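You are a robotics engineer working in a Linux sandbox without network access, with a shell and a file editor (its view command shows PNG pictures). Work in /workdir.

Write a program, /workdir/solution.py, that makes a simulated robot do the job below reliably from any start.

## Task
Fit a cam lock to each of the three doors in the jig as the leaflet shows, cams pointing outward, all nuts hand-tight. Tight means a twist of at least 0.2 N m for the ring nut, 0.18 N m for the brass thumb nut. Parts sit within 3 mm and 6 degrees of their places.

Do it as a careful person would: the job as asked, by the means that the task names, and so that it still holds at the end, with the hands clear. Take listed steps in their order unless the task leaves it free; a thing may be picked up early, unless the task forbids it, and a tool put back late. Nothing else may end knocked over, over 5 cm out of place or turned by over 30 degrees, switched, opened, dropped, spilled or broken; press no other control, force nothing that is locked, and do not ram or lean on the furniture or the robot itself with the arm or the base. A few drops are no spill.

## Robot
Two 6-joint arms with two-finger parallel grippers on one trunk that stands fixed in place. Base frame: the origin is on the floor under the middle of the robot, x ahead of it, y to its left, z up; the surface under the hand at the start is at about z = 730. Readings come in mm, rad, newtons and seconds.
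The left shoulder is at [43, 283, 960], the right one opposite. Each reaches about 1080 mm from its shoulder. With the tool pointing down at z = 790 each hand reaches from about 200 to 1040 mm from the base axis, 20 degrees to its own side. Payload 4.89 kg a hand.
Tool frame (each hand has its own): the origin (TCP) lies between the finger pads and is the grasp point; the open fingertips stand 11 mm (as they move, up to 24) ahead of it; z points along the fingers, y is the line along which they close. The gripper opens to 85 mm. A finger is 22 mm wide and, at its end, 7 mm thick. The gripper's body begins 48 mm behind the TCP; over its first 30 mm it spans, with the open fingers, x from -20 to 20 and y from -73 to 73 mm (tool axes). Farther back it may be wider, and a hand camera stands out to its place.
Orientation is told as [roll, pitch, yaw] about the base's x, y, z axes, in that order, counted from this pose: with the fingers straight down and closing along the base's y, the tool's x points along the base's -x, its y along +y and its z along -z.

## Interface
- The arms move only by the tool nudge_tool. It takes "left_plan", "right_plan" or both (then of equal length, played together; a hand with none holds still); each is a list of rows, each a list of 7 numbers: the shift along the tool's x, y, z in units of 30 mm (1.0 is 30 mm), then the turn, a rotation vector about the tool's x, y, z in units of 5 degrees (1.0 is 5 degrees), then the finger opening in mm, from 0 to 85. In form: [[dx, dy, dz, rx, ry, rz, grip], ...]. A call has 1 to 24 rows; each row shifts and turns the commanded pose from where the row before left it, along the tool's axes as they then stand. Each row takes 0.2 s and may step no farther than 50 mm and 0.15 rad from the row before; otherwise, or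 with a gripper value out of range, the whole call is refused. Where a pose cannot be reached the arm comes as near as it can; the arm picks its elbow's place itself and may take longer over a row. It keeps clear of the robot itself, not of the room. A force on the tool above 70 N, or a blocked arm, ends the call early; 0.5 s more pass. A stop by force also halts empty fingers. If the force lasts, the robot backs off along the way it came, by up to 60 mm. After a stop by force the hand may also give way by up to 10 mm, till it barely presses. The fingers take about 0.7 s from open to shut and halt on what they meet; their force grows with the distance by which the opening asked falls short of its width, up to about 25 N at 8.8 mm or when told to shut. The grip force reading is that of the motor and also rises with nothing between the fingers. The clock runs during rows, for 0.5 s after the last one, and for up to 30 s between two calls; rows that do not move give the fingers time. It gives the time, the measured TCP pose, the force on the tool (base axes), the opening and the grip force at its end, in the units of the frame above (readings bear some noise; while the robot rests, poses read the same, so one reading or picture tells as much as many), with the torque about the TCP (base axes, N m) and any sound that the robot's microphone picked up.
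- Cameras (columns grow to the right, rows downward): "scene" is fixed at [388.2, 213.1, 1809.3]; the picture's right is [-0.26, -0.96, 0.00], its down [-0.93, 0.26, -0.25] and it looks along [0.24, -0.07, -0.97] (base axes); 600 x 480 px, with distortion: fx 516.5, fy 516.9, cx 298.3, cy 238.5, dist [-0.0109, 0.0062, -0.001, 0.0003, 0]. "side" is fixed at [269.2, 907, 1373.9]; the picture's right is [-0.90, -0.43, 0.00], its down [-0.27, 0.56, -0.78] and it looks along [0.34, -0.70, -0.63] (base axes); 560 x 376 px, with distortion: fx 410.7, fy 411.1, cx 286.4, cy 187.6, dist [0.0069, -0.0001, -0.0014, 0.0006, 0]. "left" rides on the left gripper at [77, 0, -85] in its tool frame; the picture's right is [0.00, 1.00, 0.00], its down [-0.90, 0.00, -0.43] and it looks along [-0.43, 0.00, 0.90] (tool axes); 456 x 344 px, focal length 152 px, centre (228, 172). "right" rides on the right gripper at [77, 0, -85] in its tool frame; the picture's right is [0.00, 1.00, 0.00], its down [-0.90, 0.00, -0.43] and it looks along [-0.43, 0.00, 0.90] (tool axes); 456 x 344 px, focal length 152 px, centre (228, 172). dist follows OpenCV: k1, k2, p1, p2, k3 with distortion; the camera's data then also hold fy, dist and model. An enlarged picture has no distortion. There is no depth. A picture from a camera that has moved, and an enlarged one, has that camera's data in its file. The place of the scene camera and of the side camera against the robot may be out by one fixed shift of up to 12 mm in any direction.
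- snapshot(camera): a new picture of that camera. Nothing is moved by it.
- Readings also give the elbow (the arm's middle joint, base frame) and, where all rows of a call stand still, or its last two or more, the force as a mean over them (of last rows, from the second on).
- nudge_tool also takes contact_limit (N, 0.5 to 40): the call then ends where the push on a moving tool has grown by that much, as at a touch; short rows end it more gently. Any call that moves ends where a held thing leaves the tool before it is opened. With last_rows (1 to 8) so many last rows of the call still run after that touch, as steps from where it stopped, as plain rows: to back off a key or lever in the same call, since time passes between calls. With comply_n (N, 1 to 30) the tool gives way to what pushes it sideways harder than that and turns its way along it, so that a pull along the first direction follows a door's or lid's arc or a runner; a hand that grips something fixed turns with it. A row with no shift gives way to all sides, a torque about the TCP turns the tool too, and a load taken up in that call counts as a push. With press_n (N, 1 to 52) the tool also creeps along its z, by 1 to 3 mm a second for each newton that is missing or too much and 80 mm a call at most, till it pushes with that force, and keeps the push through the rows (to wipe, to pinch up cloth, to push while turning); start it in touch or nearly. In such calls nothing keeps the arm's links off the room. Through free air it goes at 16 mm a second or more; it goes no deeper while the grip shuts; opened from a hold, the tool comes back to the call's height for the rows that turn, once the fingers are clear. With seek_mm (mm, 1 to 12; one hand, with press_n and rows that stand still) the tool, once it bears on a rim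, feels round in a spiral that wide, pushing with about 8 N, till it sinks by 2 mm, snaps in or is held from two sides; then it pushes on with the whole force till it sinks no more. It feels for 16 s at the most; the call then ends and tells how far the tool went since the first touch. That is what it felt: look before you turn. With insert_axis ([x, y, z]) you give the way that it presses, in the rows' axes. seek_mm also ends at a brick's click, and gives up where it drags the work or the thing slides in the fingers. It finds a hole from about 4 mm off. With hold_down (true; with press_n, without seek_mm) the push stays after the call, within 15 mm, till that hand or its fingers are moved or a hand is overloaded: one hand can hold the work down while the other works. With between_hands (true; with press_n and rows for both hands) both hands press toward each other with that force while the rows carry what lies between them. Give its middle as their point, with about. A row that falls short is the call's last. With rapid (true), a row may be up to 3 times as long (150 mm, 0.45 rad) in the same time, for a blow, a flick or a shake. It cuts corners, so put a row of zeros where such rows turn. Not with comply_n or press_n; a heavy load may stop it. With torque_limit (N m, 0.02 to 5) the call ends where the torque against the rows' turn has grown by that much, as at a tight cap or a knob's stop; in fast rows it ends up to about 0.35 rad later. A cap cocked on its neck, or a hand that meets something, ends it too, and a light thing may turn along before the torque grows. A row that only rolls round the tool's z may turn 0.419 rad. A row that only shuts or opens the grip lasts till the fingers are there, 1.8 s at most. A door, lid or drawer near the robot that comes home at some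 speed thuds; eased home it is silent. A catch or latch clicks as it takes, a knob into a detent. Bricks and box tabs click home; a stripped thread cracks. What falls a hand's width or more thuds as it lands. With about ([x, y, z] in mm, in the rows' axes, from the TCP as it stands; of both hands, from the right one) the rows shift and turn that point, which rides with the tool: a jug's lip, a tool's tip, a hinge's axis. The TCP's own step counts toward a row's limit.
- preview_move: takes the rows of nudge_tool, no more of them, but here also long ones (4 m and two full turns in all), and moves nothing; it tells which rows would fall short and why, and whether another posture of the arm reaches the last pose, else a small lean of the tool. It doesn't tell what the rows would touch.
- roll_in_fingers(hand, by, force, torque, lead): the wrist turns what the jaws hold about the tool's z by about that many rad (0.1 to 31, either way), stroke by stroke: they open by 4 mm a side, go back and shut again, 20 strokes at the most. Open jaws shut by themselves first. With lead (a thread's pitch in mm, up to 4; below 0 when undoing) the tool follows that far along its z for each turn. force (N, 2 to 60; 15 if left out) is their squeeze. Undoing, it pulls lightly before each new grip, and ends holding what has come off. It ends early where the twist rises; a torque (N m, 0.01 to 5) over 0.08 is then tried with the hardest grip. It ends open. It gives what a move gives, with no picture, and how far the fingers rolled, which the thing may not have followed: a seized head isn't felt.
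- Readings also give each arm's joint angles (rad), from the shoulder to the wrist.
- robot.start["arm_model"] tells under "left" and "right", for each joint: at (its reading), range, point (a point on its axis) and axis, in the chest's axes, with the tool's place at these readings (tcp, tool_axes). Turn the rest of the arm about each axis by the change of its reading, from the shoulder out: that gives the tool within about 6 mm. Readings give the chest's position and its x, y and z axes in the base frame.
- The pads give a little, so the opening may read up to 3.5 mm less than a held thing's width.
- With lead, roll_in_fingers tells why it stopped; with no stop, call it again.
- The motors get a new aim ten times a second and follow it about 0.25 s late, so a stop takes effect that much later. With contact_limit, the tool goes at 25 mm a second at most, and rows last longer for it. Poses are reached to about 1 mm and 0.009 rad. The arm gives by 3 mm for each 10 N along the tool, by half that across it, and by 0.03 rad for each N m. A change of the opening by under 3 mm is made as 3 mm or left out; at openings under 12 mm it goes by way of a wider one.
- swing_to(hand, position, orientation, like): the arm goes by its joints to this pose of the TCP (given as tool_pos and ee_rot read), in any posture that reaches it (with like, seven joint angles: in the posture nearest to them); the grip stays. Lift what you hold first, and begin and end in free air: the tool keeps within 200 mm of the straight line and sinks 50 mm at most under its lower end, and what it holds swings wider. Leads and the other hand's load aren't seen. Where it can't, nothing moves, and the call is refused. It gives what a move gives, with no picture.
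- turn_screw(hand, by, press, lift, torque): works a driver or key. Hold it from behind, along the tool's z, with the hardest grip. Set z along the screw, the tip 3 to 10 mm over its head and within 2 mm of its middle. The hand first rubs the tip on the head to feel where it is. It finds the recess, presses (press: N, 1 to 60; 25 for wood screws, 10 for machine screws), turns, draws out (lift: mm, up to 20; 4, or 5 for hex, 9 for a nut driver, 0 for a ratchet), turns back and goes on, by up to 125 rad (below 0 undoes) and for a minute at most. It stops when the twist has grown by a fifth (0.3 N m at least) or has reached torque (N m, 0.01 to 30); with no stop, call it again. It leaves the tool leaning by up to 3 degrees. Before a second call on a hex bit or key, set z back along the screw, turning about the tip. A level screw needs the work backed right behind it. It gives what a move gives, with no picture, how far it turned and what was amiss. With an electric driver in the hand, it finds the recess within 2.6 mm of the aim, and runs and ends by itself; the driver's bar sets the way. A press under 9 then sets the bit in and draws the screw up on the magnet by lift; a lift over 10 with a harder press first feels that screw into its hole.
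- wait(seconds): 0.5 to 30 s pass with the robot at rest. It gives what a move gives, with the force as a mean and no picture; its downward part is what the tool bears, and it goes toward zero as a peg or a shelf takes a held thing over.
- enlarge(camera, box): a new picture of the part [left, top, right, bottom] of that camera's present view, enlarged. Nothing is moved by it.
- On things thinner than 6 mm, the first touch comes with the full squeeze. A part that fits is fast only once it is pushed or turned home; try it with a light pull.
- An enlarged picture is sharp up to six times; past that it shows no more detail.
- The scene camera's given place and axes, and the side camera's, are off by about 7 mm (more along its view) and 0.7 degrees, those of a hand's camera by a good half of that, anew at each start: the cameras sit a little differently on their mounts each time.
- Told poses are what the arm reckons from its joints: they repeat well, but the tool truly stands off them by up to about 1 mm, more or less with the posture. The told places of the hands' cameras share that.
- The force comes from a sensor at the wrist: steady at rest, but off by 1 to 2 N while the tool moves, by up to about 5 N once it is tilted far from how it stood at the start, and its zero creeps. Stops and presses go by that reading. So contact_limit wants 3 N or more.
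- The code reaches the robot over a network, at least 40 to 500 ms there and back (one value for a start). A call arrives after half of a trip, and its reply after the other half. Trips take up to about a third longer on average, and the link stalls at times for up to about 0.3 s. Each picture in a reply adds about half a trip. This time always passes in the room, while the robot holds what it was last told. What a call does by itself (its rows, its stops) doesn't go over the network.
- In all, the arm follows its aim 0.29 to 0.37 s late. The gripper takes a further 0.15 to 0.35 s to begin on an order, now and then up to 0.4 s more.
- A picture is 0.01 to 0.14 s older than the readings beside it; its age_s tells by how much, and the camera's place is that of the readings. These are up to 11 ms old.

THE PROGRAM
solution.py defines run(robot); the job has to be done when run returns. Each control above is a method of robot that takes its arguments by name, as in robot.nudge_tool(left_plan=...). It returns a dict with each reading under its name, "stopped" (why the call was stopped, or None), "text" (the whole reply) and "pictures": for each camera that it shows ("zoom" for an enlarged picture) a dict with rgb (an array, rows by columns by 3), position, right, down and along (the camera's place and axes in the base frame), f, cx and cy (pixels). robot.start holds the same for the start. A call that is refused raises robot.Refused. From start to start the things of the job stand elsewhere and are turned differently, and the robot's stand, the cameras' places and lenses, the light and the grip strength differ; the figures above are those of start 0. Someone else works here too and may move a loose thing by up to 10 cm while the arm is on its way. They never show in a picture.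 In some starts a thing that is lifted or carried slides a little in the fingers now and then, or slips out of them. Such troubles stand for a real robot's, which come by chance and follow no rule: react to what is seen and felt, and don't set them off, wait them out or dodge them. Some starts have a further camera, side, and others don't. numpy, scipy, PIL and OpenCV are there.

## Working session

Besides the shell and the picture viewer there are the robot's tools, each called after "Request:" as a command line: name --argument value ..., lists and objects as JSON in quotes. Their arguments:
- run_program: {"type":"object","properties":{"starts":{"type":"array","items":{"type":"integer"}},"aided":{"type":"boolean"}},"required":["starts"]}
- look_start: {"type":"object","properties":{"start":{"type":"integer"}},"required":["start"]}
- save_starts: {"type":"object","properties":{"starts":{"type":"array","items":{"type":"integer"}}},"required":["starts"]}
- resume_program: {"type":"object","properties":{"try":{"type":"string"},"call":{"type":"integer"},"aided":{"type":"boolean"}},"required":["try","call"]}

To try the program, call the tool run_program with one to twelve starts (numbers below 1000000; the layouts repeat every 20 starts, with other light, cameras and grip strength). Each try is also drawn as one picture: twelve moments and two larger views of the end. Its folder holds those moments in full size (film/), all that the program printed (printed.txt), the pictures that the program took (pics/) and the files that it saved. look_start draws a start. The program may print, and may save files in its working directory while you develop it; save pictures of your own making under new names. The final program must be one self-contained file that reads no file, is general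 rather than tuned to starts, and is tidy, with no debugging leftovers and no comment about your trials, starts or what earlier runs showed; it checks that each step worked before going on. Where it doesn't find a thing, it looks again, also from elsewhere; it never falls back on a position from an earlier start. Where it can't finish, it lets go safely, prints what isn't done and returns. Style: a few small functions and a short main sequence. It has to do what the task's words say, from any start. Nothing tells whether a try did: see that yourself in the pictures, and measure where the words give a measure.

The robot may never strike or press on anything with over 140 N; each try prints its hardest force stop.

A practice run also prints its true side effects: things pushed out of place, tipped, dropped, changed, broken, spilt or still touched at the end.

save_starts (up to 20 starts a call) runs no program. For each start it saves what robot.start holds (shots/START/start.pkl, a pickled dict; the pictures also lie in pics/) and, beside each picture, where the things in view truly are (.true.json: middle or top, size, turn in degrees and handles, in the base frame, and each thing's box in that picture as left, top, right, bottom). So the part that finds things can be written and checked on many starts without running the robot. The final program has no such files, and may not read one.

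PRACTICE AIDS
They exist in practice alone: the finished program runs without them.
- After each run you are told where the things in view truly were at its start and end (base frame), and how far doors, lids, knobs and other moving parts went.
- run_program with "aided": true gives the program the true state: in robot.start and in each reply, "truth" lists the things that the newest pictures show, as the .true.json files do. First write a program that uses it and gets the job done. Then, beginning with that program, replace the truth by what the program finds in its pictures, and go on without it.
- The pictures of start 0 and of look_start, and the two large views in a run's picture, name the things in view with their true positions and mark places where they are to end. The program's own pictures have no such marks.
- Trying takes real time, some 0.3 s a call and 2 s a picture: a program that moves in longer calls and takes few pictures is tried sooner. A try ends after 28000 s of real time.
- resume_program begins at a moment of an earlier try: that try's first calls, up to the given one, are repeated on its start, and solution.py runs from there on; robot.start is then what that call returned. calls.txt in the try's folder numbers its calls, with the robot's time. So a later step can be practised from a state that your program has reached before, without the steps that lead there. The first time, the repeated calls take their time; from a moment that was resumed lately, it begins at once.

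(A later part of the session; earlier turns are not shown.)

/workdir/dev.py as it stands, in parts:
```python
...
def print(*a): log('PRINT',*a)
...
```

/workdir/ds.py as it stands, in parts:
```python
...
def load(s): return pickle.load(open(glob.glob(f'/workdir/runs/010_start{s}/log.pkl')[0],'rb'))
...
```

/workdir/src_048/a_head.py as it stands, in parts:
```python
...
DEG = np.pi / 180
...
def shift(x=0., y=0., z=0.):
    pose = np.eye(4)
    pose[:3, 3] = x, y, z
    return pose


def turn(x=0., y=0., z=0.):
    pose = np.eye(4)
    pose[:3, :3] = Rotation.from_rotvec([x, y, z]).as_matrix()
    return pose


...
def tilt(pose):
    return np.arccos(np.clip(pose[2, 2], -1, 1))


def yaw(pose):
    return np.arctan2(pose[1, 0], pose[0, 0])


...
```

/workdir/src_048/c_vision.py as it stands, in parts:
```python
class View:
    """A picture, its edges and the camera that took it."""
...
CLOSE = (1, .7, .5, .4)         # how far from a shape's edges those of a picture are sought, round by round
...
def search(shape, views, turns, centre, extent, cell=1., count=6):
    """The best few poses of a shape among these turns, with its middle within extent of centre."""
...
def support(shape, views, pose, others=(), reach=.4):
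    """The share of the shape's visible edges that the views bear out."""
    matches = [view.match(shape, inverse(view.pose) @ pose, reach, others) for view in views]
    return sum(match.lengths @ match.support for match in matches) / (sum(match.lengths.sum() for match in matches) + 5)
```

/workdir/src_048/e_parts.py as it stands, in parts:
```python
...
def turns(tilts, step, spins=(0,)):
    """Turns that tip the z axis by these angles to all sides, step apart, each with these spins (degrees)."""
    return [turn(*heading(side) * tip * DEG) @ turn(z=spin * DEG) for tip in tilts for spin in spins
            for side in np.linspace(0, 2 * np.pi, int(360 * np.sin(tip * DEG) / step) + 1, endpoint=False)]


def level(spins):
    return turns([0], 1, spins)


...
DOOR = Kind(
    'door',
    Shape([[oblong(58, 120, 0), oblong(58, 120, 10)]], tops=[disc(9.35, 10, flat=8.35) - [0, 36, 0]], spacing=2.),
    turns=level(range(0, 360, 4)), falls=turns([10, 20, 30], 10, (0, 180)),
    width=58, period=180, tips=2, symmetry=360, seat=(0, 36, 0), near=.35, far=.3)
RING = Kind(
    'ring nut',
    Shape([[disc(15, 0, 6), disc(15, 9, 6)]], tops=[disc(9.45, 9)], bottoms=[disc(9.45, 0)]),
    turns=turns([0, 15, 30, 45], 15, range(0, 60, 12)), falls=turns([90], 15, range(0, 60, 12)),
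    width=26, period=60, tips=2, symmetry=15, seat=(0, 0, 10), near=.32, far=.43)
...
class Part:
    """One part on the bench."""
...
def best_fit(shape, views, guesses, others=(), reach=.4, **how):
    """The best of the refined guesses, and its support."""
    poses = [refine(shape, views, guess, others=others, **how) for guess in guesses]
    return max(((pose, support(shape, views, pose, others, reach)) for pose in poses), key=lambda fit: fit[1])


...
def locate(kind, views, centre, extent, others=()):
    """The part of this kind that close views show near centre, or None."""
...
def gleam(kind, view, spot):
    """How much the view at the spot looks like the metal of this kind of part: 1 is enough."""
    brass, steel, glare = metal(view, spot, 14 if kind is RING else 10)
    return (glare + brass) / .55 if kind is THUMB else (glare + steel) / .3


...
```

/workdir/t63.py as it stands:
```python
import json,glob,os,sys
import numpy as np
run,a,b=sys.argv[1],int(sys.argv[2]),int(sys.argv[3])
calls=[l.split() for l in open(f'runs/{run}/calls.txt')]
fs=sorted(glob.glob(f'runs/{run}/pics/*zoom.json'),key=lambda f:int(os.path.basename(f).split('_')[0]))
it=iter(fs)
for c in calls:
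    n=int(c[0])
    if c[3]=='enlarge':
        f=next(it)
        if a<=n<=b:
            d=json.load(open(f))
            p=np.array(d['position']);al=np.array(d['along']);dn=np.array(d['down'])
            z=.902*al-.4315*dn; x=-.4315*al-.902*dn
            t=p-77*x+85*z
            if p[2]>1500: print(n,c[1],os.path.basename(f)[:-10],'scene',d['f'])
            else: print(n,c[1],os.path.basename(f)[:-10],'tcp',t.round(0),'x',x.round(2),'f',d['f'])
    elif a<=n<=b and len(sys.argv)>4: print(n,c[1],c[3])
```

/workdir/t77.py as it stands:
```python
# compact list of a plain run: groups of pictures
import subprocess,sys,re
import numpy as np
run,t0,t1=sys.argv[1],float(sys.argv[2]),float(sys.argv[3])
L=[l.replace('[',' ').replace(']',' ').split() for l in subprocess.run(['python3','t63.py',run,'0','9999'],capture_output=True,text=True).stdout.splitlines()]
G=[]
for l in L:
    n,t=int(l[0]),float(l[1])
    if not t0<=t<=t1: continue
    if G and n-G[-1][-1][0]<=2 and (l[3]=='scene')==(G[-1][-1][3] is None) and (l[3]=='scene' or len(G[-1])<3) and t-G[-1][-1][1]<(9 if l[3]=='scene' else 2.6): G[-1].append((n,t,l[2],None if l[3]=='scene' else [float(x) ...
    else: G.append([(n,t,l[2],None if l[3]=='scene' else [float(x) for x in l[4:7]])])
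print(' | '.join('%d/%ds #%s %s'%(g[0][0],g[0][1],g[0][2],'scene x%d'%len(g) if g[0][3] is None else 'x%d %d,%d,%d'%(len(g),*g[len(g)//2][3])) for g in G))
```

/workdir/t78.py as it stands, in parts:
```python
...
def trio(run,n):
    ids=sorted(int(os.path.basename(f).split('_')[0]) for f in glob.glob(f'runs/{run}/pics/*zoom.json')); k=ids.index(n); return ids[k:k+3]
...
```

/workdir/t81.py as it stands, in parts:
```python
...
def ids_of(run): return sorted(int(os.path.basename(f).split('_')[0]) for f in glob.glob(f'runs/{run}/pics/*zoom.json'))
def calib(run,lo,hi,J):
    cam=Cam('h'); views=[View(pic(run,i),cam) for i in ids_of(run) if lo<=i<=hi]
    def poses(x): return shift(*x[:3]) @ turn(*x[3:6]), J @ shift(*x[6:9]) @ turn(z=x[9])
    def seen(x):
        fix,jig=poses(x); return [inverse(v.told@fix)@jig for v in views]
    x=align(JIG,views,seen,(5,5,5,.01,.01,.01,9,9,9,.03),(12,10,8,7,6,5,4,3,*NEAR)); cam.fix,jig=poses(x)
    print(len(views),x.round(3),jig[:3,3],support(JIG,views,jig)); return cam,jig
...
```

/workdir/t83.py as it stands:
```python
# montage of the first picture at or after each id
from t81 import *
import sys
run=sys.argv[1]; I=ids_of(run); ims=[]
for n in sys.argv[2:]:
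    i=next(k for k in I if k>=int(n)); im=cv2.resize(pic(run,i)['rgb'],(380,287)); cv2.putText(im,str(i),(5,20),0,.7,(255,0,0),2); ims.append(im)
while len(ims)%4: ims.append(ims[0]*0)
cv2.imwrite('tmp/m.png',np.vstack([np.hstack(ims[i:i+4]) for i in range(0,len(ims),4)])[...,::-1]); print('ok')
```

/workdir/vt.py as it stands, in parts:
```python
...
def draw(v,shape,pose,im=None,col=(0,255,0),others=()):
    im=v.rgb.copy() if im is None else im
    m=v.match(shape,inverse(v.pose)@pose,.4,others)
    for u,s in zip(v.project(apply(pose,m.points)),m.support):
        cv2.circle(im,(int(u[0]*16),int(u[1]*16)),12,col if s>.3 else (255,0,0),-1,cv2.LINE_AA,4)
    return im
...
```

```bash
cd /workdir && python - <<'E'
import json
T=json.load(open('shots/248/pics/000_scene.true.json'))
T=T if isinstance(T,list) else T.get('things',T)
for t in T: print(str(t)[:150])
E
python t77.py 048_start248 1100 1900 | cut -c1-5000
```

```text
{'name': 'door jig', 'centre': [555.0, 195.0, 742.0], 'size': [310.0, 156.0, 25.0], 'yaw': -155.0, 'tilt': 0, 'foot_top_z': [730.0, 755.0], 'box': [25
{'name': 'lock barrel', 'centre': [707.0, -68.0, 760.0], 'size': [23.0, 23.0, 44.0], 'yaw': -90.0, 'tilt': 0, 'foot_top_z': [738.0, 782.0], 'box': [18
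{'name': 'red pigeonhole door', 'centre': [557.0, 492.0, 752.0], 'size': [58.0, 120.0, 11.0], 'yaw': -89.0, 'tilt': 0, 'foot_top_z': [746.0, 757.0], '
{'name': 'lock cam', 'centre': [646.0, -68.0, 749.0], 'size': [20.0, 48.0, 8.0], 'yaw': -90.0, 'tilt': 0, 'foot_top_z': [745.0, 753.0], 'box': [201, 2
{'name': 'lock barrel', 'centre': [707.0, -130.0, 760.0], 'size': [23.0, 23.0, 44.0], 'yaw': -90.0, 'tilt': 0, 'foot_top_z': [738.0, 782.0], 'box': [1
{'name': 'yellow pigeonhole door', 'centre': [558.0, 404.0, 752.0], 'size': [58.0, 120.0, 11.0], 'yaw': -89.0, 'tilt': 0, 'foot_top_z': [746.0, 757.0]
{'name': 'lock cam', 'centre': [646.0, -130.0, 749.0], 'size': [20.0, 48.0, 8.0], 'yaw': -90.0, 'tilt': 0, 'foot_top_z': [745.0, 753.0], 'box': [185, 
{'name': 'lock barrel', 'centre': [770.0, -203.0, 739.0], 'size': [23.0, 23.0, 44.0], 'yaw': -97.0, 'tilt': 98, 'foot_top_z': [720.0, 758.0], 'box': [
{'name': 'blue pigeonhole door', 'centre': [557.0, 580.0, 752.0], 'size': [58.0, 120.0, 11.0], 'yaw': -89.0, 'tilt': 0, 'foot_top_z': [746.0, 757.0], 
{'name': 'lock cam', 'centre': [646.0, -192.0, 749.0], 'size': [20.0, 48.0, 8.0], 'yaw': -90.0, 'tilt': 0, 'foot_top_z': [745.0, 753.0], 'box': [170, 
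{'name': 'ring nut', 'centre': [617.0, -24.0, 740.0], 'size': [26.0, 30.0, 9.0], 'yaw': 10.0, 'tilt': 25, 'foot_top_z': [729.0, 752.0], 'box': [227, 2
{'name': 'brass thumb nut', 'centre': [706.0, 24.0, 736.0], 'size': [26.0, 26.0, 12.0], 'yaw': 44.0, 'tilt': 0, 'foot_top_z': [730.0, 742.0], 'box': [
{'name': 'ring nut', 'centre': [577.0, -130.0, 742.0], 'size': [26.0, 30.0, 9.0], 'yaw': -90.0, 'tilt': 0, 'foot_top_z': [738.0, 747.0], 'box': [214, 
{'name': 'brass thumb nut', 'centre': [522.0, -130.0, 744.0], 'size': [26.0, 26.0, 12.0], 'yaw': -90.0, 'tilt': 0, 'foot_top_z': [738.0, 750.0], 'box'
{'name': 'ring nut', 'centre': [595.0, -236.0, 740.0], 'size': [26.0, 30.0, 9.0], 'yaw': 75.0, 'tilt': 25, 'foot_top_z': [729.0, 751.0], 'box': [182, 
{'name': 'brass thumb nut', 'centre': [536.0, -226.0, 744.0], 'size': [26.0, 26.0, 12.0], 'yaw': 123.0, 'tilt': 0, 'foot_top_z': [738.0, 750.0], 'box'
623/1132s #679 x2 630,270,785 | 634/1146s #690 x1 631,270,783 | 638/1152s #694 x3 622,263,847 | 644/1160s #701 x3 609,-20,833 | 650/1170s #707 x1 617,0,794 | 655/1182s #712 x3 515,296,850 | 706/1322s #765 x2 540,227,785 | 717/1336s #776 x1 541,228,783 | 721/1342s #780 x3 531,221,846 | 729/1353s #788 x3 441,180,847 | 735/1363s #795 scene x33 | 769/1400s #829 x3 636,-197,830 | 775/1407s #835 x3 636,-75,830 | 781/1415s #841 x3 636,-136,830 | 787/1423s #847 x3 587,-232,826 | 793/1431s #853 x2 700,-120,904 | 796/1434s #857 x2 551,-121,904 | 800/1444s #861 x2 699,28,905 | 803/1448s #864 x2 550,30,904 | 807/1458s #868 x2 701,-272,904 | 810/1461s #871 x2 850,-121,904 | 813/1466s #874 x2 551,-272,905 | 816/1469s #877 x2 401,-120,904 | 820/1479s #881 x2 700,179,904 | 823/1483s #884 x2 400,30,903 | 826/1487s #887 x2 549,179,904 | 830/1497s #891 x2 850,-272,903 | 833/1502s #894 x2 401,-271,904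 | 837/1510s #898 x2 402,180,903 | 840/1514s #902 x2 701,329,904 | 843/1517s #905 x2 550,329,905 | 846/1521s #908 x2 401,329,904 | 849/1525s #911 x2 700,480,905 | 852/1529s #914 x2 549,478,904 | 855/1532s #917 x2 401,480,903 | 858/1536s #920 x2 699,631,905 | 861/1539s #923 x2 550,629,904 | 864/1543s #926 x2 849,629,905 | 867/1548s #929 x2 401,630,904 | 871/1556s #933 x3 582,-239,826 | 878/1570s #940 x3 757,559,826 | 885/1586s #947 x3 773,-63,829 | 892/1602s #955 x3 611,397,838 | 899/1616s #962 x3 469,-68,828 | 906/1630s #969 x3 575,370,839 | 912/1639s #975 x3 575,601,839 | 918/1646s #981 x3 575,532,837 | 925/1660s #988 x1 580,-191,819 | 927/1663s #990 x2 533,-47,820 | 932/1676s #996 x3 698,31,821 | 939/1691s #1003 x3 527,-227,820 | 945/1699s #1009 x3 636,-193,836 | 951/1707s #1015 x3 637,-72,836 | 957/1715s #1021 x3 637,-133,836 | 965/1728s #1029 x3 443,177,846 | 971/1739s #1035 scene x33 | 1005/1776s #1070 x3 636,-74,830 | 1011/1784s #1076 x3 636,-136,830 | 1017/1791s #1082 x3 636,-197,830 | 1023/1799s #1088 x3 587,-232,825 | 1029/1807s #1094 x3 626,-177,843 | 1035/1816s #1100 x3 630,-196,829 | 1043/1829s #1108 x3 443,177,846 | 1049/1840s #1114 scene x33 | 1083/1876s #1149 x3 635,-136,829 | 1089/1884s #1155 x3 637,-74,830 | 1095/1891s #1161 x3 636,-197,830 | 1101/1899s #1167 x1 640,-302,826
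```

```bash
cd /workdir && cat > t89.py <<'E'
from t81 import *
run='048_start248'
J=shift(555,195,750)@turn(z=-155*DEG)
(R_,j1)=calib(run,8,33,J)
ims=[]
for n in (847,933,1088):
    views=[View(pic(run,i),R_) for i in trio(run,n)]
    c=np.array([595,-236,740.]); kind=RING; cell=1.4
    for cc in (c,c+[-4,4,3]):
        p=locate(RING,views,cc,(21,21,16)); print(n,p and (p.middle,tilt(p.pose)/DEG))
    guesses=search(kind.shape,views,kind.turns,c,(21,21,16),cell,8)
    fits=sorted((best_fit(kind.shape,views,[g],reaches=(2*cell,1.5*cell,*CLOSE)) for g in guesses),key=lambda f:-f[1])
    p=Part(kind,fits[0][0]); print(p.middle,'t%.0f'%(tilt(p.pose)/DEG),np.array([f[1] for f in fits[:3]]),np.array([gleam(kind,v,p.middle) for v in views]),[v.floor for v in views])
    ims+=[cv2.resize(draw(v,kind.shape,p.pose),(380,287)) for v in views]+[cv2.resize(views[1].rgb,(380,287))]
cv2.imwrite('tmp/m.png',np.vstack([np.hstack(ims[i:i+4]) for i in range(0,len(ims),4)])[...,::-1])
E
OMP_NUM_THREADS=1 python t89.py
```

```text
11 [-1.92 -2.89  0.03 -0.   -0.   -0.01 -0.17  0.25 -0.62  0.01] [555.26 194.84 749.38] 0.7664901708981787
847 None
847 None
[ 595.94 -236.3   739.62] t25 [0.74 0.74 0.74] [0.62 0.85 0.45] [np.float32(1.4863502), np.float32(1.4642603), np.float32(1.4778998)]
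933 None
933 None
[ 595.73 -236.17  739.78] t25 [0.7 0.7 0.7] [0.42 0.83 0.57] [np.float32(1.5079924), np.float32(1.5484447), np.float32(1.517025)]
1088 None
1088 None
[ 595.88 -236.23  739.91] t25 [0.67 0.67 0.67] [0.7  0.89 0.49] [np.float32(1.5322037), np.float32(1.5347376), np.float32(1.576967)]
```

View /workdir/tmp/m.png

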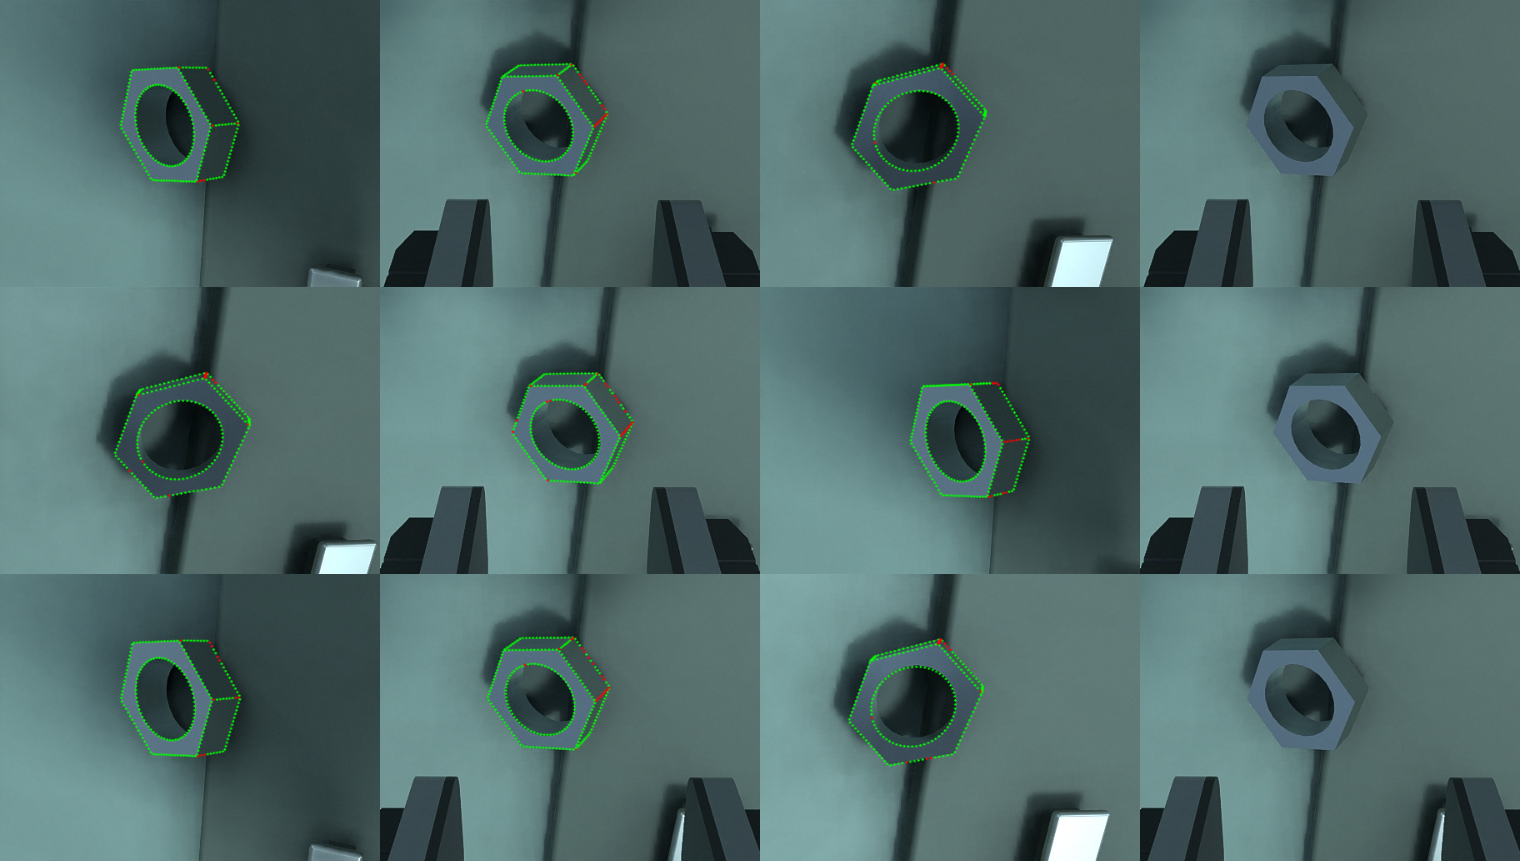

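```bash
cd /workdir && python t77.py 048_start255 330 640 | cut -c1-2500; python t83.py 048_start255 240 244 273 275 277 291 293 295; cat runs/048_start255/printed.txt; sed -n 140,290p src/c_vision.py
```

```text
185/330s #219 x2 555,23,838 | 189/336s #224 x1 480,60,795 | 194/346s #229 x3 613,126,862 | 208/371s #245 x3 572,59,858 | 215/385s #252 x3 619,486,880 | 221/392s #259 x1 628,490,801 | 229/406s #267 x1 608,328,861 | 234/413s #273 x3 607,259,888 | 240/422s #279 scene x10 | 251/436s #291 x3 594,255,880 | 259/446s #299 x3 606,260,888 | 265/455s #306 scene x10 | 276/469s #317 x3 595,254,880 | 284/479s #326 x3 606,260,888 | 290/488s #332 scene x10 | 301/502s #343 x3 594,254,880 | 309/512s #352 x3 606,260,889 | 315/521s #358 scene x10 | 326/535s #370 x3 593,254,880 | 334/545s #378 x3 606,260,889 | 340/554s #384 scene x10 | 351/568s #396 x3 594,255,881 | 359/578s #404 x3 607,260,888 | 365/587s #410 scene x10 | 376/601s #422 x3 594,254,881 | 384/610s #430 x3 607,261,888 | 390/619s #436 scene x10 | 401/633s #448 x3 594,254,880
ok
Trying again: the left arm was stopped in row 4 (left hand): the held thing left the tool.
Trying again: the door is not where it was seen.
Trying again: the door is not where it was seen.
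Trying again: the door is not where it was seen.
Trying again: the door is not where it was seen.
Trying again: the door is not where it was seen.
Trying again: the door is not where it was seen.
Trying again: the door is not where it was seen.
Trying again: the door is not where it was seen.
Trying again: the door is not where it was seen.
Trying again: the door is not where it was seen.
Stopped: the door is not where it was seen. Not done: door 1, door 2, door 3, ring nut 1, ring nut 2, ring nut 3, cam 1, cam 2, cam 3, thumb nut 1, thumb nut 2, thumb nut 3.
CLOSE = (1, .7, .5, .4)         # how far from a shape's edges those of a picture are sought, round by round
NEAR = (2, 1.5, *CLOSE)


def hidden(points, eye, planes):
    """Which points a convex solid, given by its planes, hides from the eye."""
    height = points @ planes[:, :3].T + planes[:, 3] + .05
    rate = (eye - points) @ planes[:, :3].T
    cross = -height / np.where(np.abs(rate) < 1e-9, 1e-9, rate)
    enter = np.where(rate < -1e-9, cross, 0).max(1, initial=0)
    return enter < np.where(rate >= -1e-9, cross, 1).min(1, initial=1)


def sphere(count):
    """Points spread evenly over the unit sphere."""
    z = (2 * np.arange(count) + 1) / count - 1
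    angle = np.arange(count) * np.pi * (3 - 5 ** .5)
    return np.c_[np.sqrt(1 - z * z) * np.cos(angle), np.sqrt(1 - z * z) * np.sin(angle), z]


def disc(radius, z, sides=32, flat=np.inf):
    """The corners of a level polygon, cut off at x = -flat and flat."""
    angle = (np.arange(sides) + .5) * 2 * np.pi / sides
    return np.c_[np.clip(radius * np.cos(angle), -flat, flat), radius * np.sin(angle), np.full(sides, z)]


def oblong(width, length, z, x=0., y=0.):
    return np.array([[x + a * width / 2, y + b * length / 2, z] for a, b in ((-1, -1), (1, -1), (1, 1), (-1, 1))])


def rounded(width, length, height, radius, y=0.):
    """The corners of a block with rounded edges."""
    ball = np.vstack([disc(radius * np.cos(a) + .001, radius * np.sin(a), 12) for a in np.linspace(-90, 90, 7) * DEG])
    return [corner + ball for z in (radius, height - radius)
            for corner in oblong(width - 2 * radius, length - 2 * radius, z, y=y)]


class Shape:
    """Points on the edges of a thing made of convex solids, with closed lines on its top or bottom faces."""

    EYES = sphere(400)

    def __init__(self, solids, tops=(), bottoms=(), spacing=1.):
        edges, self.solids, self.corners, self.cache = [], [], [np.vstack(solid) for solid in solids], {}
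        for corners in self.corners:
            hull = ConvexHull(corners)
            self.solids.append(np.unique(hull.equations.round(6), axis=0))
            for face, k in itertools.product(range(len(hull.simplices)), range(3)):
                normals = hull.equations[[face, hull.neighbors[face, k]], :3]
                if face < hull.neighbors[face, k] and normals[0] @ normals[1] < .9999:
                    edges.append((*corners[np.delete(hull.simplices[face], k)], *normals, normals[0] @ normals[1] < .8))
        for lines, normal in ((tops, UP), (bottoms, -UP)):
            edges += [(a, b, normal, normal, True) for line in lines for a, b in zip(line, np.roll(line, 1, 0))]
        rows = []
        for a, b, left, right, crease in edges:
            count = int(np.ceil(distance(a, b) / spacing))
            rows += [(a + (b - a) * (k + .5) / count, unit(b - a), distance(a, b) / count, left, right, crease)
                     for k in range(count)]
        self.points, self.tangents, self.lengths, self.left, self.right, self.crease = map(np.array, zip(*rows))
        self.middle = (self.points.min(0) + self.points.max(0)) / 2
        self.radius = distance(self.points, self.middle).max()

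    def visible(self, eye):
        left, right = (((eye - self.points) * normals).sum(1) > 0 for normals in (self.left, self.right))
        shown = np.where(self.crease, left | right, left ^ right)
        for planes in self.solids:
            shown[shown] = ~hidden(self.points[shown], eye, planes)
        return shown

    def roughly_visible(self, eye):
        k = (self.EYES @ (eye - self.middle)).argmax()
        if k not in self.cache:
            self.cache[k] = np.flatnonzero(self.visible(self.middle + self.EYES[k] * 1000))
        return self.cache[k]

    def planes(self, pose):
        return [planes @ inverse(pose) for planes in self.solids]


def search(shape, views, turns, centre, extent, cell=1., count=6):
    """The best few poses of a shape among these turns, with its middle within extent of centre."""
    places = np.array(list(itertools.product(*[np.arange(-e, e + .01, cell) for e in extent]))) + centre
    poses = [shift(*centre) @ rotation @ shift(*-shape.middle) for rotation in turns]
    total = np.zeros((len(turns), len(places)), np.float32)
    for view in views:
        scale = view.scale(centre)
        offsets = np.rint((view.project(places) - view.project(centre)) * scale / cell).astype(int)
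        low, span = offsets.min(0), np.ptp(offsets, axis=0) + 1
        pad = int(np.abs(offsets).max()) + 2
        maps = np.pad(view.responses(scale, cell), ((0, 0), (pad, pad), (pad, pad)))
        windows = np.lib.stride_tricks.sliding_window_view(maps, span[::-1], axis=(1, 2))
        camera = inverse(view.pose)
        for row, pose in zip(total, poses):
            seen = camera @ pose
            pixels, normals, lengths = view.outline(shape, seen, shape.roughly_visible(-seen[:3, 3] @ seen[:3, :3]))
            keep = view.inside(pixels)
            x, y = (np.rint((pixels[keep] + .5) * scale / cell - .5).astype(int) + pad + low).T
            direction = np.rint(np.angle(normals[keep]) * 12 / np.pi).astype(int) % 12
            _, same, counts = np.unique(np.ravel_multi_index((direction, y, x), maps.shape), False, True, True)
            weights = np.minimum(lengths[keep], cell / counts[same])        # edges that coincide count once
            answer = np.tensordot(weights.astype(np.float32), windows[direction, y, x], 1)
            row += answer[tuple((offsets - low).T[::-1])] / np.sqrt(weights.sum() + lengths[~keep].sum())
    found = []
    for k in np.argsort(-total.max(1)):
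        pose = shift(*places[total[k].argmax()] - centre) @ poses[k]
        if all(pose[:3, 2] @ other[:3, 2] < .97 or distance(pose[:3, 3], other[:3, 3]) > 3 * cell for other in found):
            found.append(pose)
        if len(found) == count:
            break
    return found


def align(shape, views, seen, spread, reaches, others=()):
    """The numbers x, expected within spread of zero, at which the poses seen(x) lay the shape on the views' edges."""
    x, spread = np.zeros(len(spread)), np.array(spread, float)
    for reach in reaches:
        matches = [view.match(shape, pose, reach, others) for view, pose in zip(views, seen(x))]
        weight = np.concatenate([match.lengths * match.merit for match in matches]) / .6 ** 2

        def misfit(x):
            return np.concatenate([((view.pixels(apply(pose, match.points)) - match.pixels) * match.normals).sum(1)
                                   for view, pose, match in zip(views, seen(x), matches)])
        errors = misfit(x)
        slopes = np.array([(misfit(x + step) - errors) / 1e-4 for step in np.eye(len(x)) * 1e-4]).T
        change = np.zeros(len(x))
        for _ in range(4):
            trust = weight / (1 + ((errors + slopes @ change) / (reach / 3)) ** 2)
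            change = -np.linalg.solve(slopes.T * trust @ slopes + np.diag(spread ** -2),
                                      slopes.T * trust @ errors + x / spread ** 2)
        x += change
    return x


def refine(shape, views, pose, spread=(4, 4, 4, .2, .2, .3), reaches=NEAR, others=(), axes=None):
    """The pose near this one that suits the views best. spread: likely shifts and turns, in axes or else its own."""
    axes = pose if axes is None else axes
    pivot = frame(apply(pose, shape.middle), axes[:3, 2], axes[:3, 0])
    cameras, rest = [inverse(view.pose) for view in views], inverse(pivot) @ pose

    def moved(x):
        return pivot @ shift(*x[:3]) @ turn(*x[3:]) @ rest
    return moved(align(shape, views, lambda x: cameras @ moved(x), spread, reaches, others))


def support(shape, views, pose, others=(), reach=.4):
    """The share of the shape's visible edges that the views bear out."""
    matches = [view.match(shape, inverse(view.pose) @ pose, reach, others) for view in views]
    return sum(match.lengths @ match.support for match in matches) / (sum(match.lengths.sum() for match in matches) + 5)
```

View /workdir/tmp/m.png

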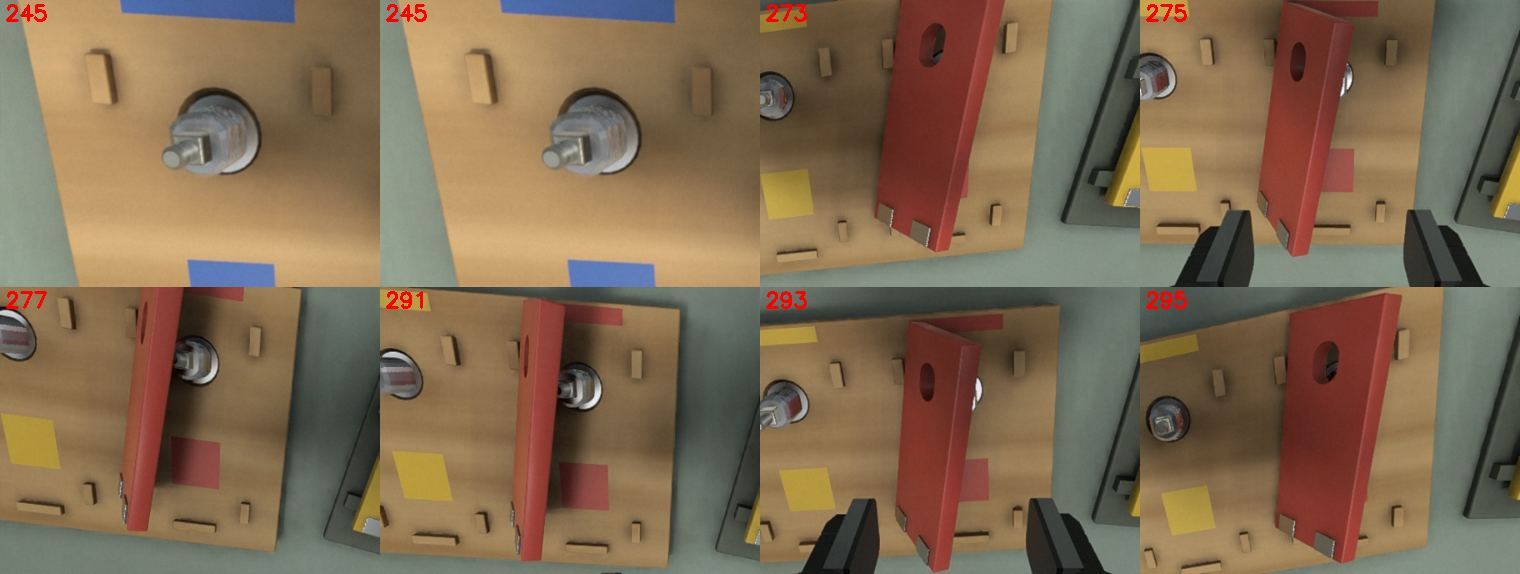

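```bash
cd /workdir && cat src/d_arm.py && cat dev.py x4.py x12.py
```

```text
# ---------------------------------------------------------------- arms

SIDE_WALL, BACK_WALL = -550, 1040       # y and x that the arms keep clear of


def fingertip(opening):
    """How far the fingertips stand ahead of the TCP."""
    return np.sqrt(57.5 ** 2 - (opening / 2 - 5.5) ** 2) - 33


def block(low, high, spacing):
    """Points all over the faces of a box."""
    axes = [np.linspace(a, b, int(np.ceil((b - a) / spacing)) + 1) for a, b in zip(low, high)]
    points = np.stack(np.meshgrid(*axes), -1).reshape(-1, 3)
    return points[((points == low) | (points == high)).any(1)]


PALM = np.vstack([block((-22, -68, -95), (22, 68, -46), 7), block((-44, -44, -300), (44, 44, -72), 11),
                  block((44, -22, -125), (102, 22, -64), 7)])


@functools.lru_cache(None)
def hand_points(opening, width):
    """Points on the hand, in the tool frame, with the room that its fingers sweep in closing on this width."""
    tip = fingertip(width)
    finger = np.vstack([block((-11, width / 2 + 2, tip - 32), (11, opening / 2 + 7, tip), 2.5),
                        block((-8, opening / 2 + 7, tip - 32), (8, opening / 2 + 13, tip - 7), 3),
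                        block((-20, width / 2, -48), (20, opening / 2 + 32, tip - 32), 6)])
    return np.vstack([finger, finger * [1, -1, 1], PALM])


class Arm:
    """One arm with its gripper and hand camera. Moves are reckoned from the measured pose."""

    def __init__(self, robot, side):
        self.robot, self.side, self.reply, self.grip = robot, side, robot.start, 85.
        self.sign = 1 if side == 'left' else -1
        self.shoulder = robot.start['arm_model'][side]['point'][0] + np.array(robot.start['chest position'])
        self.camera = Camera(robot, side, self)
        self.parking = self.hand(self.shoulder + ([200, 190, 240] if side == 'left' else [250, 30, 240]))
        self.part, self.held = None, None       # the part in its fingers, and its pose in the tool frame

    def read(self, name):
        return np.array(self.reply[f'{self.side}_{name}'])

    @property
    def tool(self):
        pose = shift(*self.read('tool_pos'))
        pose[:3, :3] = Rotation.from_euler('xyz', self.read('ee_rot')).as_matrix() @ np.diag([-1., 1., -1.])
        return pose

    @property
    def width(self):
        return float(self.read('gripper_width'))

    @property
    def holding(self):
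        return self.part is not None and self.width > self.part.kind.width - 3

    def pads(self):
        """The corners of the two finger pads."""
        half, tip = self.width / 2, fingertip(min(self.width, 85))
        pad = block((-11, half + .3, tip - 38), (11, half + 7.5, tip), 99)
        return [apply(self.tool, pad * [1, side, 1]) for side in (1, -1)]

    def body(self, pose, opening, width):
        """Points on the hand, the wrist and the forearm's end with the tool at pose."""
        _, inner, across = self.wrist(pose[:3, 3], pose[:3, 2])
        housings = [inner + aside * self.sign * across + 80 * sphere(60) for aside in (0, 127)]
        return np.vstack([apply(pose, hand_points(opening, width)), *housings])

    def wrist(self, point, z):
        """The middles of the two wrist joints, and the axis of the shoulder, elbow and inner wrist joint."""
        outer = point - 242 * z
        out = (outer - self.shoulder)[:2]
        bearing = np.arctan2(out[1], out[0]) + self.sign * np.arcsin(133.3 / max(np.linalg.norm(out), 140))
        across = heading(bearing + np.pi / 2)
        return outer, outer - 100 * unit(np.cross(z, across)), across

    def hand(self, point, z=-UP, roll=0.):
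        """The tool pose at point with the fingers along z and the last joint at roll."""
        outer, inner, _ = self.wrist(np.array(point, float), unit(z))
        return frame(point, z, inner - outer) @ turn(z=roll)

    def over(self, point, offset, z=-UP, roll=0.):
        """The tool pose from which the point lies at offset."""
        pose = self.hand(point, z, roll)
        for _ in range(3):
            pose = self.hand(point - pose[:3, :3] @ offset, z, roll)
        return pose

    def drawn_in(self, pose, height):
        """An easy tool pose at this height, between the shoulder and pose."""
        outward = unit((pose[:3, 3] - self.shoulder)[:2])
        return self.hand(np.r_[self.shoulder[:2] + 450 * outward, height], roll=self.roll(pose))

    def roll(self, pose):
        return yaw(inverse(self.hand(pose[:3, 3], pose[:3, 2])) @ pose)

    def stretch(self, pose):
        _, inner, across = self.wrist(pose[:3, 3], pose[:3, 2])
        return np.linalg.norm(np.cross(inner - self.shoulder, across))

    def effort(self, point):
        """How far the arm has to stretch to work at the point."""
        return self.stretch(self.hand(point + 70 * UP))

    def reaches(self, pose):
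        _, inner, across = self.wrist(pose[:3, 3], pose[:3, 2])
        forearm = inner + 127 * self.sign * across
        return (250 < self.stretch(pose) < 800 and abs(self.roll(pose)) < 168 * DEG
                and abs(across @ pose[:3, 2]) < np.sin(72 * DEG) and forearm[1] > SIDE_WALL + 70)

    def path(self, start, goal, step=45.):
        """Poses along a straight line, with the last joint kept within its range."""
        rolls = self.roll(start), self.roll(goal)
        swing = np.hypot(np.arccos(np.clip(start[:3, 2] @ goal[:3, 2], -1, 1)), rolls[1] - rolls[0])
        count = int(max(distance(start[:3, 3], goal[:3, 3]) / step, swing / .14)) + 1
        while True:
            poses = [self.hand(start[:3, 3] * (1 - t) + goal[:3, 3] * t, start[:3, 2] * (1 - t) + goal[:3, 2] * t,
                               rolls[0] * (1 - t) + rolls[1] * t) for t in np.linspace(0, 1, count + 1)]
            if all(np.linalg.norm(rotation_vector(inverse(a) @ b)) < .148 for a, b in zip(poses, poses[1:])):
                return poses[1:]
            count += 1

    def play(self, steps, rest=0, **how):
        """Make these steps, each in the tool's own axes. Gives the reason for an early stop, or None."""
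        rows = [np.r_[step[:3, 3] / 30, rotation_vector(step) / (5 * DEG), self.grip].tolist()
                for step in steps + [np.eye(4)] * rest]
        for first in range(0, len(rows), 24):
            aim = functools.reduce(np.matmul, steps[first:first + 24], self.tool)
            self.reply = self.robot.nudge_tool(**{f'{self.side}_plan': rows[first:first + 24]}, **how)
            if self.reply['stopped'] or distance(self.tool[:3, 3], aim[:3, 3]) > 20:
                break
        return self.reply['stopped']

    def move(self, *goals, step=45., rest=2, **how):
        poses = [pose for start, goal in zip((self.tool,) + goals, goals) for pose in self.path(start, goal, step)]
        return self.play([inverse(a) @ b for a, b in zip([self.tool] + poses, poses)], rest, **how)

    def spin(self, angle, step=.41, **how):
        """Turn about the tool's axis, clockwise as the wrist sees it."""
        count = int(abs(angle) / step) + 1
        return self.play([turn(z=angle / count)] * count, **how)

    def go(self, *goals):
        """Move through free air."""
        stopped = self.move(*goals)
        if not stopped and 8 < distance(self.tool[:3, 3], goals[-1][:3, 3]) < 20:
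            stopped = self.move(goals[-1])
        if stopped:
            raise Failed(f'the {self.side} arm was {stopped.split(";")[0]}')
        if distance(self.tool[:3, 3], goals[-1][:3, 3]) > 8:
            raise Failed(f'the {self.side} arm did not get there')

    def settle(self, goal, within=.25):
        """Make up for the small error that a move leaves."""
        for _ in range(4):
            error = inverse(self.tool) @ goal
            if np.linalg.norm(error[:3, 3]) < within and np.linalg.norm(rotation_vector(error)) < .006:
                break
            self.go(goal)

        self.grip = float(np.clip(opening, 0, 85))
        self.play([], rest=3)

# ======== DEV ========
import pickle, time, traceback, os, sys, builtins
def print(*a): log('PRINT',*a)
np.set_printoptions(precision=2,suppress=True,linewidth=220)
OUT=open('out.txt','w'); CALLS=[0]; CLOCK=[0]; TRUTH={}; VIEWS=[]; G={}
def log(*a):
    builtins.print('%d %.0f'%(CALLS[0],CLOCK[0]),*[round(float(x),2) if isinstance(x,(float,np.floating)) else x for x in a],file=OUT,flush=True)
def pp(T): return '%s t%.1f y%.1f'%(T[:3,3].round(1),tilt(T)/DEG,yaw(T)/DEG)
def extra(r): return [l for l in r['text'].split('\n') if l.strip() and not l.startswith(('left_','right_','chest','clock','left joints','right joints'))]
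class Spy:
    def __init__(s,robot): s._r=robot; s.start=robot.start; s.Refused=robot.Refused
    def __getattr__(s,name):
        f=getattr(s._r,name)
        def g(**kw):
            CALLS[0]+=1; r=f(**kw); CLOCK[0]=r.get('clock',CLOCK[0])
            if r.get('truth'): TRUTH['last']=r['truth']
            x=[l.replace("the force on the tool changed by as much as was asked; the commanded pose now lies on the row's line, as far along as the tool got",'CONTACT') for l in extra(r)]
            if name not in('enlarge','snapshot') and (x or name!='nudge_tool'): log('  >',name,{k:v for k,v in kw.items() if 'plan' not in k},x)
            return r
        return g
def truth_near(kind,P):
    name={'lock barrel':'barrel','door':'pigeon'}.get(kind.name,kind.name)
    T=[t for t in TRUTH.get('last',[]) if name in t['name']]
    if not T: return None
    t=min(T,key=lambda t:distance(t['centre'],P)); return 'true d%s y%s t%s'%((np.array(t['centre'])-P).round(1),t['yaw'],t['tilt'])
def ppp(p): return '%s %s t%.1f y%.1f | %s'%(p.kind.name,p.middle.round(1),tilt(p.pose)/DEG,yaw(p.pose)/DEG,truth_near(p.kind,p.middle))
def state(arm): return '%s F%s T%s w%.1f/%.0f'%(arm.tool[:3,3],arm.read('wrist_force'),arm.read('ft_torque'),arm.width,arm.read('grasp_force'))
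KINDS={k.name:k for k in (BARREL,DOOR,RING,CAM,THUMB)}
def pk(p): return p and (p.kind.name,p.pose,p.hue)
def upk(t): return t and Part(KINDS[t[0]],t[1],t[2])
def save_state(b,name):
    pickle.dump(dict(jig=b.jig,hues=b.hues,table=b.table,fixtures=b.fixtures,working=b.working and b.working.side,call=CALLS[0],start=G['start'],
        loose=[pk(p) for p in b.loose],fitted=[[pk(p) for p in st.values()] for st in b.fitted],arms=[(a.reply,a.grip,pk(a.part),a.held) for a in b.arms],
        cams=[(c.fix,c.mounts) for c in [b.scene]+[a.camera for a in b.arms]]),open('state_%d.pkl'%CALLS[0],'wb'))
    log('STATE',name)
def hull_of(fx):
    c=np.vstack(fx[:101]); return ConvexHull(np.vstack([c,c*[1,1,0]])).equations-[0,0,0,12]
def begin(robot,path=None):
    robot=Spy(robot); d=path and pickle.load(open(path,'rb'))
    if d: robot.start=d['start']
    G['start']={k:v for k,v in robot.start.items() if k!='truth'}; b=G['bench']=Bench(robot)
    if d:
        b.jig,b.hues,b.table,b.fixtures=d['jig'],d['hues'],d['table'],d['fixtures']; CALLS[0]=d['call']; b.leaflet=hull_of(b.fixtures)
        b.working={a.side:a for a in b.arms}.get(d['working']); b.loose=[upk(t) for t in d['loose']]
        b.fitted=[{KINDS[t[0]]:upk(t) for t in st} for st in d['fitted']]
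        for a,(r,g,p,h) in zip(b.arms,d['arms']): a.reply,a.grip,a.part,a.held=r,g,upk(p),h
        for c,(f,m) in zip([b.scene]+[a.camera for a in b.arms],d['cams']): c.fix,c.mounts=f,m
    return b
def after(owner,name,note):
    f=getattr(owner,name) if owner else globals()[name]
    def g(*a,**k):
        r=f(*a,**k); note(r,*a,**k); return r
    setattr(owner,name,g) if owner else globals().__setitem__(name,g)
def _look(v,cam,point,radius):
    pickle.dump(dict(call=CALLS[0],cam=cam.name,told=v.told,fix=cam.fix,f=v.f,centre=v.centre,blinds=v.blinds,point=point,tool=cam.carrier,
        png=cv2.imencode('.png',v.rgb)[1],by=sys._getframe(2).f_code.co_name,truth=TRUTH.get('last')),VIEWFILE); VIEWFILE.flush()
VIEWFILE=open('views.pkl','wb'); after(Camera,'look',_look)
after(None,'best_fit',lambda r,*a,**k:G.setdefault('fits',[]).append(round(float(r[1]),2)))
def fits(n=3): f=G.get('fits',[])[-n:]; G['fits']=[]; return f
after(None,'locate',lambda r,kind,*a,**k:log('locate',ppp(r) if r else kind.name+' NONE',fits(1)))
after(None,'plan_grasp',lambda r,b,arm,part,*a,**k:log('plan',arm.side,r and 'open %d lean %.0f slant %.0f roll %.0f tip %s'%(r.opening,180-tilt(r.tool)/DEG,180-tilt(part.pose@r.tool)/DEG,arm.roll(part.pose@r.tool)/DEG,apply(r.tool,[0,0,fingertip(part.kind.width)]).round(1))))
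after(None,'pick_up',lambda r,b,arm,*a:(log('picked',state(arm)),G.__setitem__('held',arm.held)))
after(None,'check_hold',lambda r,arm:log('hold',apply(arm.held,arm.part.kind.shape.middle)-apply(G.get('held',arm.held),arm.part.kind.shape.middle),rotation_vector(arm.held@inverse(G.get('held',arm.held)))/DEG,fits(2),'w',arm.width))
after(None,'put_down',lambda r,b,arm:log('put down',ppp(b.loose[-1])))
after(None,'sight_seat',lambda r,b,arm,st:log('seat',*['%s y%.1f'%((T-b.seat(arm.part.kind,st))[:3,3],wrap(yaw(T)-yaw(b.jig))/DEG) for T in r],fits(1)))
after(None,'mount',lambda r,b,arm,st:log('mounted, gap',height_over(arm,b.seat(arm.part.kind,st)),state(arm)))
def _survey(r,b,*a):
    TRUTH['last']=b.robot.snapshot(camera='scene').get('truth') or []
    bad=[]
    for p in b.loose:
        T=[t for t in TRUTH['last'] if {'lock barrel':'barrel','door':'pigeon'}.get(p.kind.name,p.kind.name) in t['name']]
        if T and min(distance(t['centre'][:2],p.middle[:2]) for t in T)>6: bad.append(ppp(p))
    log('survey',len(b.loose),'missing',[k.name for k in b.missing()],'bad',bad)
after(Bench,'survey',_survey)
def stack(b,st,cam):
    T=b.robot.snapshot(camera=cam).get('truth') or []
    jig=[t for t in T if 'jig' in t['name']]; y0=jig[0]['yaw'] if jig else yaw(b.jig)/DEG
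    P=b.seat(BARREL,st)[:3,3]
    T={t['name'].split()[-1] if 'nut' not in t['name'] else t['name'].split()[0]:t for t in T if distance(t['centre'][:2],P[:2])<45}
    return ' '.join('%s z%.0f y%.0f%s'%(k,t['centre'][2],wrap(t['yaw']-y0,180 if k=='barrel' else 360),' t%d'%t['tilt'] if t['tilt'] else '') for k,t in T.items() if k!='jig')
def _spin(r,arm,angle,*a,**k):
    if arm.grip==0: log('spin %.0f'%(angle/DEG),'z%.1f'%arm.tool[2,3],'F',arm.read('wrist_force'),'T%.2f w%.1f'%(twist(arm),arm.width))
after(Arm,'spin',_spin)
after(None,'barrel_error',lambda r,b,arm,st:log('barrel err',r/DEG,fits(1),truth_near(BARREL,b.fitted[st][BARREL].middle),'jig %.1f'%(yaw(b.jig)/DEG)))
after(None,'tighten',lambda r,arm,kind,idle:log('TIGHT',kind.name,twist(arm)-idle,arm.width,arm.read('grasp_force')))
after(Bench,'get_bearings',lambda r,b:(G.__setitem__('bench',b),save_state(b,'bearings')))
after(Bench,'route',lambda r,b,arm,s,g,rel:r or log('ROUTE none',arm.side,s[:3,3],g[:3,3]))
_fit=fit
def fit(b,kind,st,begun):
    log('=====',kind.name,st,begun and 'begun'); _fit(b,kind,st,begun); log('DONE',kind.name,st,stack(b,st,b.working.side)); save_state(b,'done')
after(None,'plan_shove',lambda r,b,arm,part:log('shove plan',arm.side,r and [pp(x) for x in r[:2]]))
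after(None,'shove',lambda r,b,arm,part,*a:log('shoved',ppp(part)))
_run=run
def run(robot):
    G['start']={k:v for k,v in robot.start.items() if k!='truth'}
    try:
        _run(Spy(robot))
        for st in range(3 if 'bench' in G else 0): log('END',st,stack(G['bench'],st,'scene'))
    except Exception: log(traceback.format_exc())
def overturn(b,part):
    """stand the part on its head by the program's own moves, on a mirrored model"""
    kind=part.kind; M=shift(z=15)@turn(x=np.pi) if kind is THUMB else shift(z=8)@turn(y=np.pi)
    for _ in range(5):
        arm=b.nearest(part.middle); views=b.inspect(arm,part)
        if tilt(part.pose)>160*DEG: return True
        real=part.pose; part.pose=real@M
        for leans in (range(-30,67,6),[138],[144],[-138],[-144]):
            g=plan_grasp(b,arm,part,15 if kind is THUMB else kind.period,leans,(0,4,7))
            if g: break
        if not g: part.pose=real; return False
        part.pose=real; pick_up(b,arm,part,Grasp(M@g.tool,g.opening),views); arm.held=arm.held@M; put_down(b,arm); part.pose=part.pose@inverse(M)
def run(robot):
    try:
        b=begin(robot,'/workdir/runs/041_start230/state_363.pkl'); b.survey()
        for kind,st,part in [(CAM,k,p) for k,p in enumerate(p for p in b.loose if p.kind is CAM)]:
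            log('===== overturn',kind.name,st); b.awkward=[]
            try:
                part=min(b.loose,key=lambda p:distance(p.middle,part.middle))
                if not overturn(b,part): log('not overturned'); continue
            except Failed as t: print(t); make_safe(b); b.survey(); continue
            log('===== right it'); b.awkward=[p.middle for p in b.loose if p.kind is kind and p is not part]*5
            for attempt in range(3):
                try:
                    arm=fetch(b,kind,st); b.travel(arm,shift(z=40)@arm.tool); check_hold(arm)
                    print('fetched at attempt',attempt+1); put_down(b,arm); break
                except Failed as t: print(t); make_safe(b); b.survey()
        b.use(None)
    except Exception: log(traceback.format_exc())
```

```bash
cd /workdir && cat > t90.py <<'E'
from t81 import *
import time
run='048_start255'
J=shift(617,160,750)@turn(z=-90*DEG)
print(ids_of(run)[:30])
(L_,j1)=calib(run,39,64,J)
ims=[]
DOOR.falls=turns([10, 20, 30, 40], 10, (0, 180))+[spin @ turn(y=roll * DEG) for spin in level([-12,-6, 0, 6,12, 168,174, 180, 186,192]) for roll in (-90,-80,-70,-60,-50,50,60,70,80,90)]
print(len(DOOR.falls))
for n in (273,291,317):
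    views=[View(pic(run,i),L_) for i in trio(run,n)]
    kind=DOOR; cell=2.
    for cc in (np.array([603,241,778.]),np.array([594,255,765.]),np.array([612,258,762.])):
        t=time.time(); p=locate(DOOR,views,cc,(21,21,16)); print(n,p and (p.middle,tilt(p.pose)/DEG,yaw(p.pose)/DEG,support(DOOR.shape,views,p.pose)),round(time.time()-t,1))
        g=search(kind.shape,views,kind.turns,cc,(21,21,16),cell,8); print('   ',np.array([yaw(x)/DEG for x in g]))
    if p: ims+=[cv2.resize(draw(v,kind.shape,p.pose),(380,287)) for v in views]
while len(ims)%3: ims.append(ims[0]*0)
cv2.imwrite('tmp/m.png',np.vstack([np.hstack(ims[i:i+3]) for i in range(0,len(ims),3)])[...,::-1])
E
OMP_NUM_THREADS=1 python t90.py
```

```text
[4, 5, 8, 11, 13, 16, 18, 21, 23, 26, 28, 31, 33, 39, 42, 44, 47, 49, 52, 54, 57, 59, 62, 64, 67, 68, 69, 70, 71, 72]
11 [-0.08  5.47 -8.9   0.01 -0.    0.    0.16 -0.31 -0.14  0.  ] [616.69 159.84 749.86] 0.6890674876202477
224
273 (array([603.01, 241.7 , 777.34]), np.float64(62.970000549975865), np.float64(-100.6104455586873), np.float64(0.5965091056809849)) 0.8
    [-100.   84.   88.   92. -108.    0. -176.   -8.]
273 (array([603.01, 241.7 , 777.34]), np.float64(62.97114900866382), np.float64(-100.61062020715983), np.float64(0.596465387750902)) 0.7
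    [  80.   88.  180.   76.  -96.  -84.   96. -172.]
273 (array([603.01, 241.71, 777.34]), np.float64(62.97019907372014), np.float64(-100.60966274170433), np.float64(0.5966073970812312)) 0.7
    [  80.   84. -104.   88.  -96.   92.  -92.   96.]
291 (array([603.29, 241.81, 777.56]), np.float64(63.13011293209137), np.float64(-100.44031502786706), np.float64(0.5688510344003109)) 0.8
    [  88. -100.   80.  -88.   84.  -84.   96.    4.]
291 (array([603.29, 241.81, 777.56]), np.float64(63.12925369469743), np.float64(-100.43748531493137), np.float64(0.5692361553379683)) 0.8
    [  80.   88.  -92.  -96. -104.  180.   92.  -88.]
291 (array([592.29, 243.85, 777.59]), np.float64(63.1325534767656), np.float64(-100.34466213880823), np.float64(0.44745473661188473)) 0.8
    [-100.   88.   92.  -88.   96.   76. -104.    0.]
317 (array([603.2, 241.7, 777.3]), np.float64(62.864775377599734), np.float64(-100.6582645656693), np.float64(0.594044322888811)) 0.8
    [  88.   80.  -88. -100.   92.   84.    0. -108.]
317 (array([603.2 , 241.7 , 777.31]), np.float64(62.86453036013865), np.float64(-100.6570764040758), np.float64(0.5941445715074372)) 0.8
    [  80.  -96.   88. -104.   76.  180.  -88. -172.]
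317 (array([592.17, 243.74, 777.28]), np.float64(62.860898830901284), np.float64(-100.49827891867245), np.float64(0.4699311196224952)) 0.7
    [-100.   84.  -88.   96. -104.   76.    0.    8.]
```

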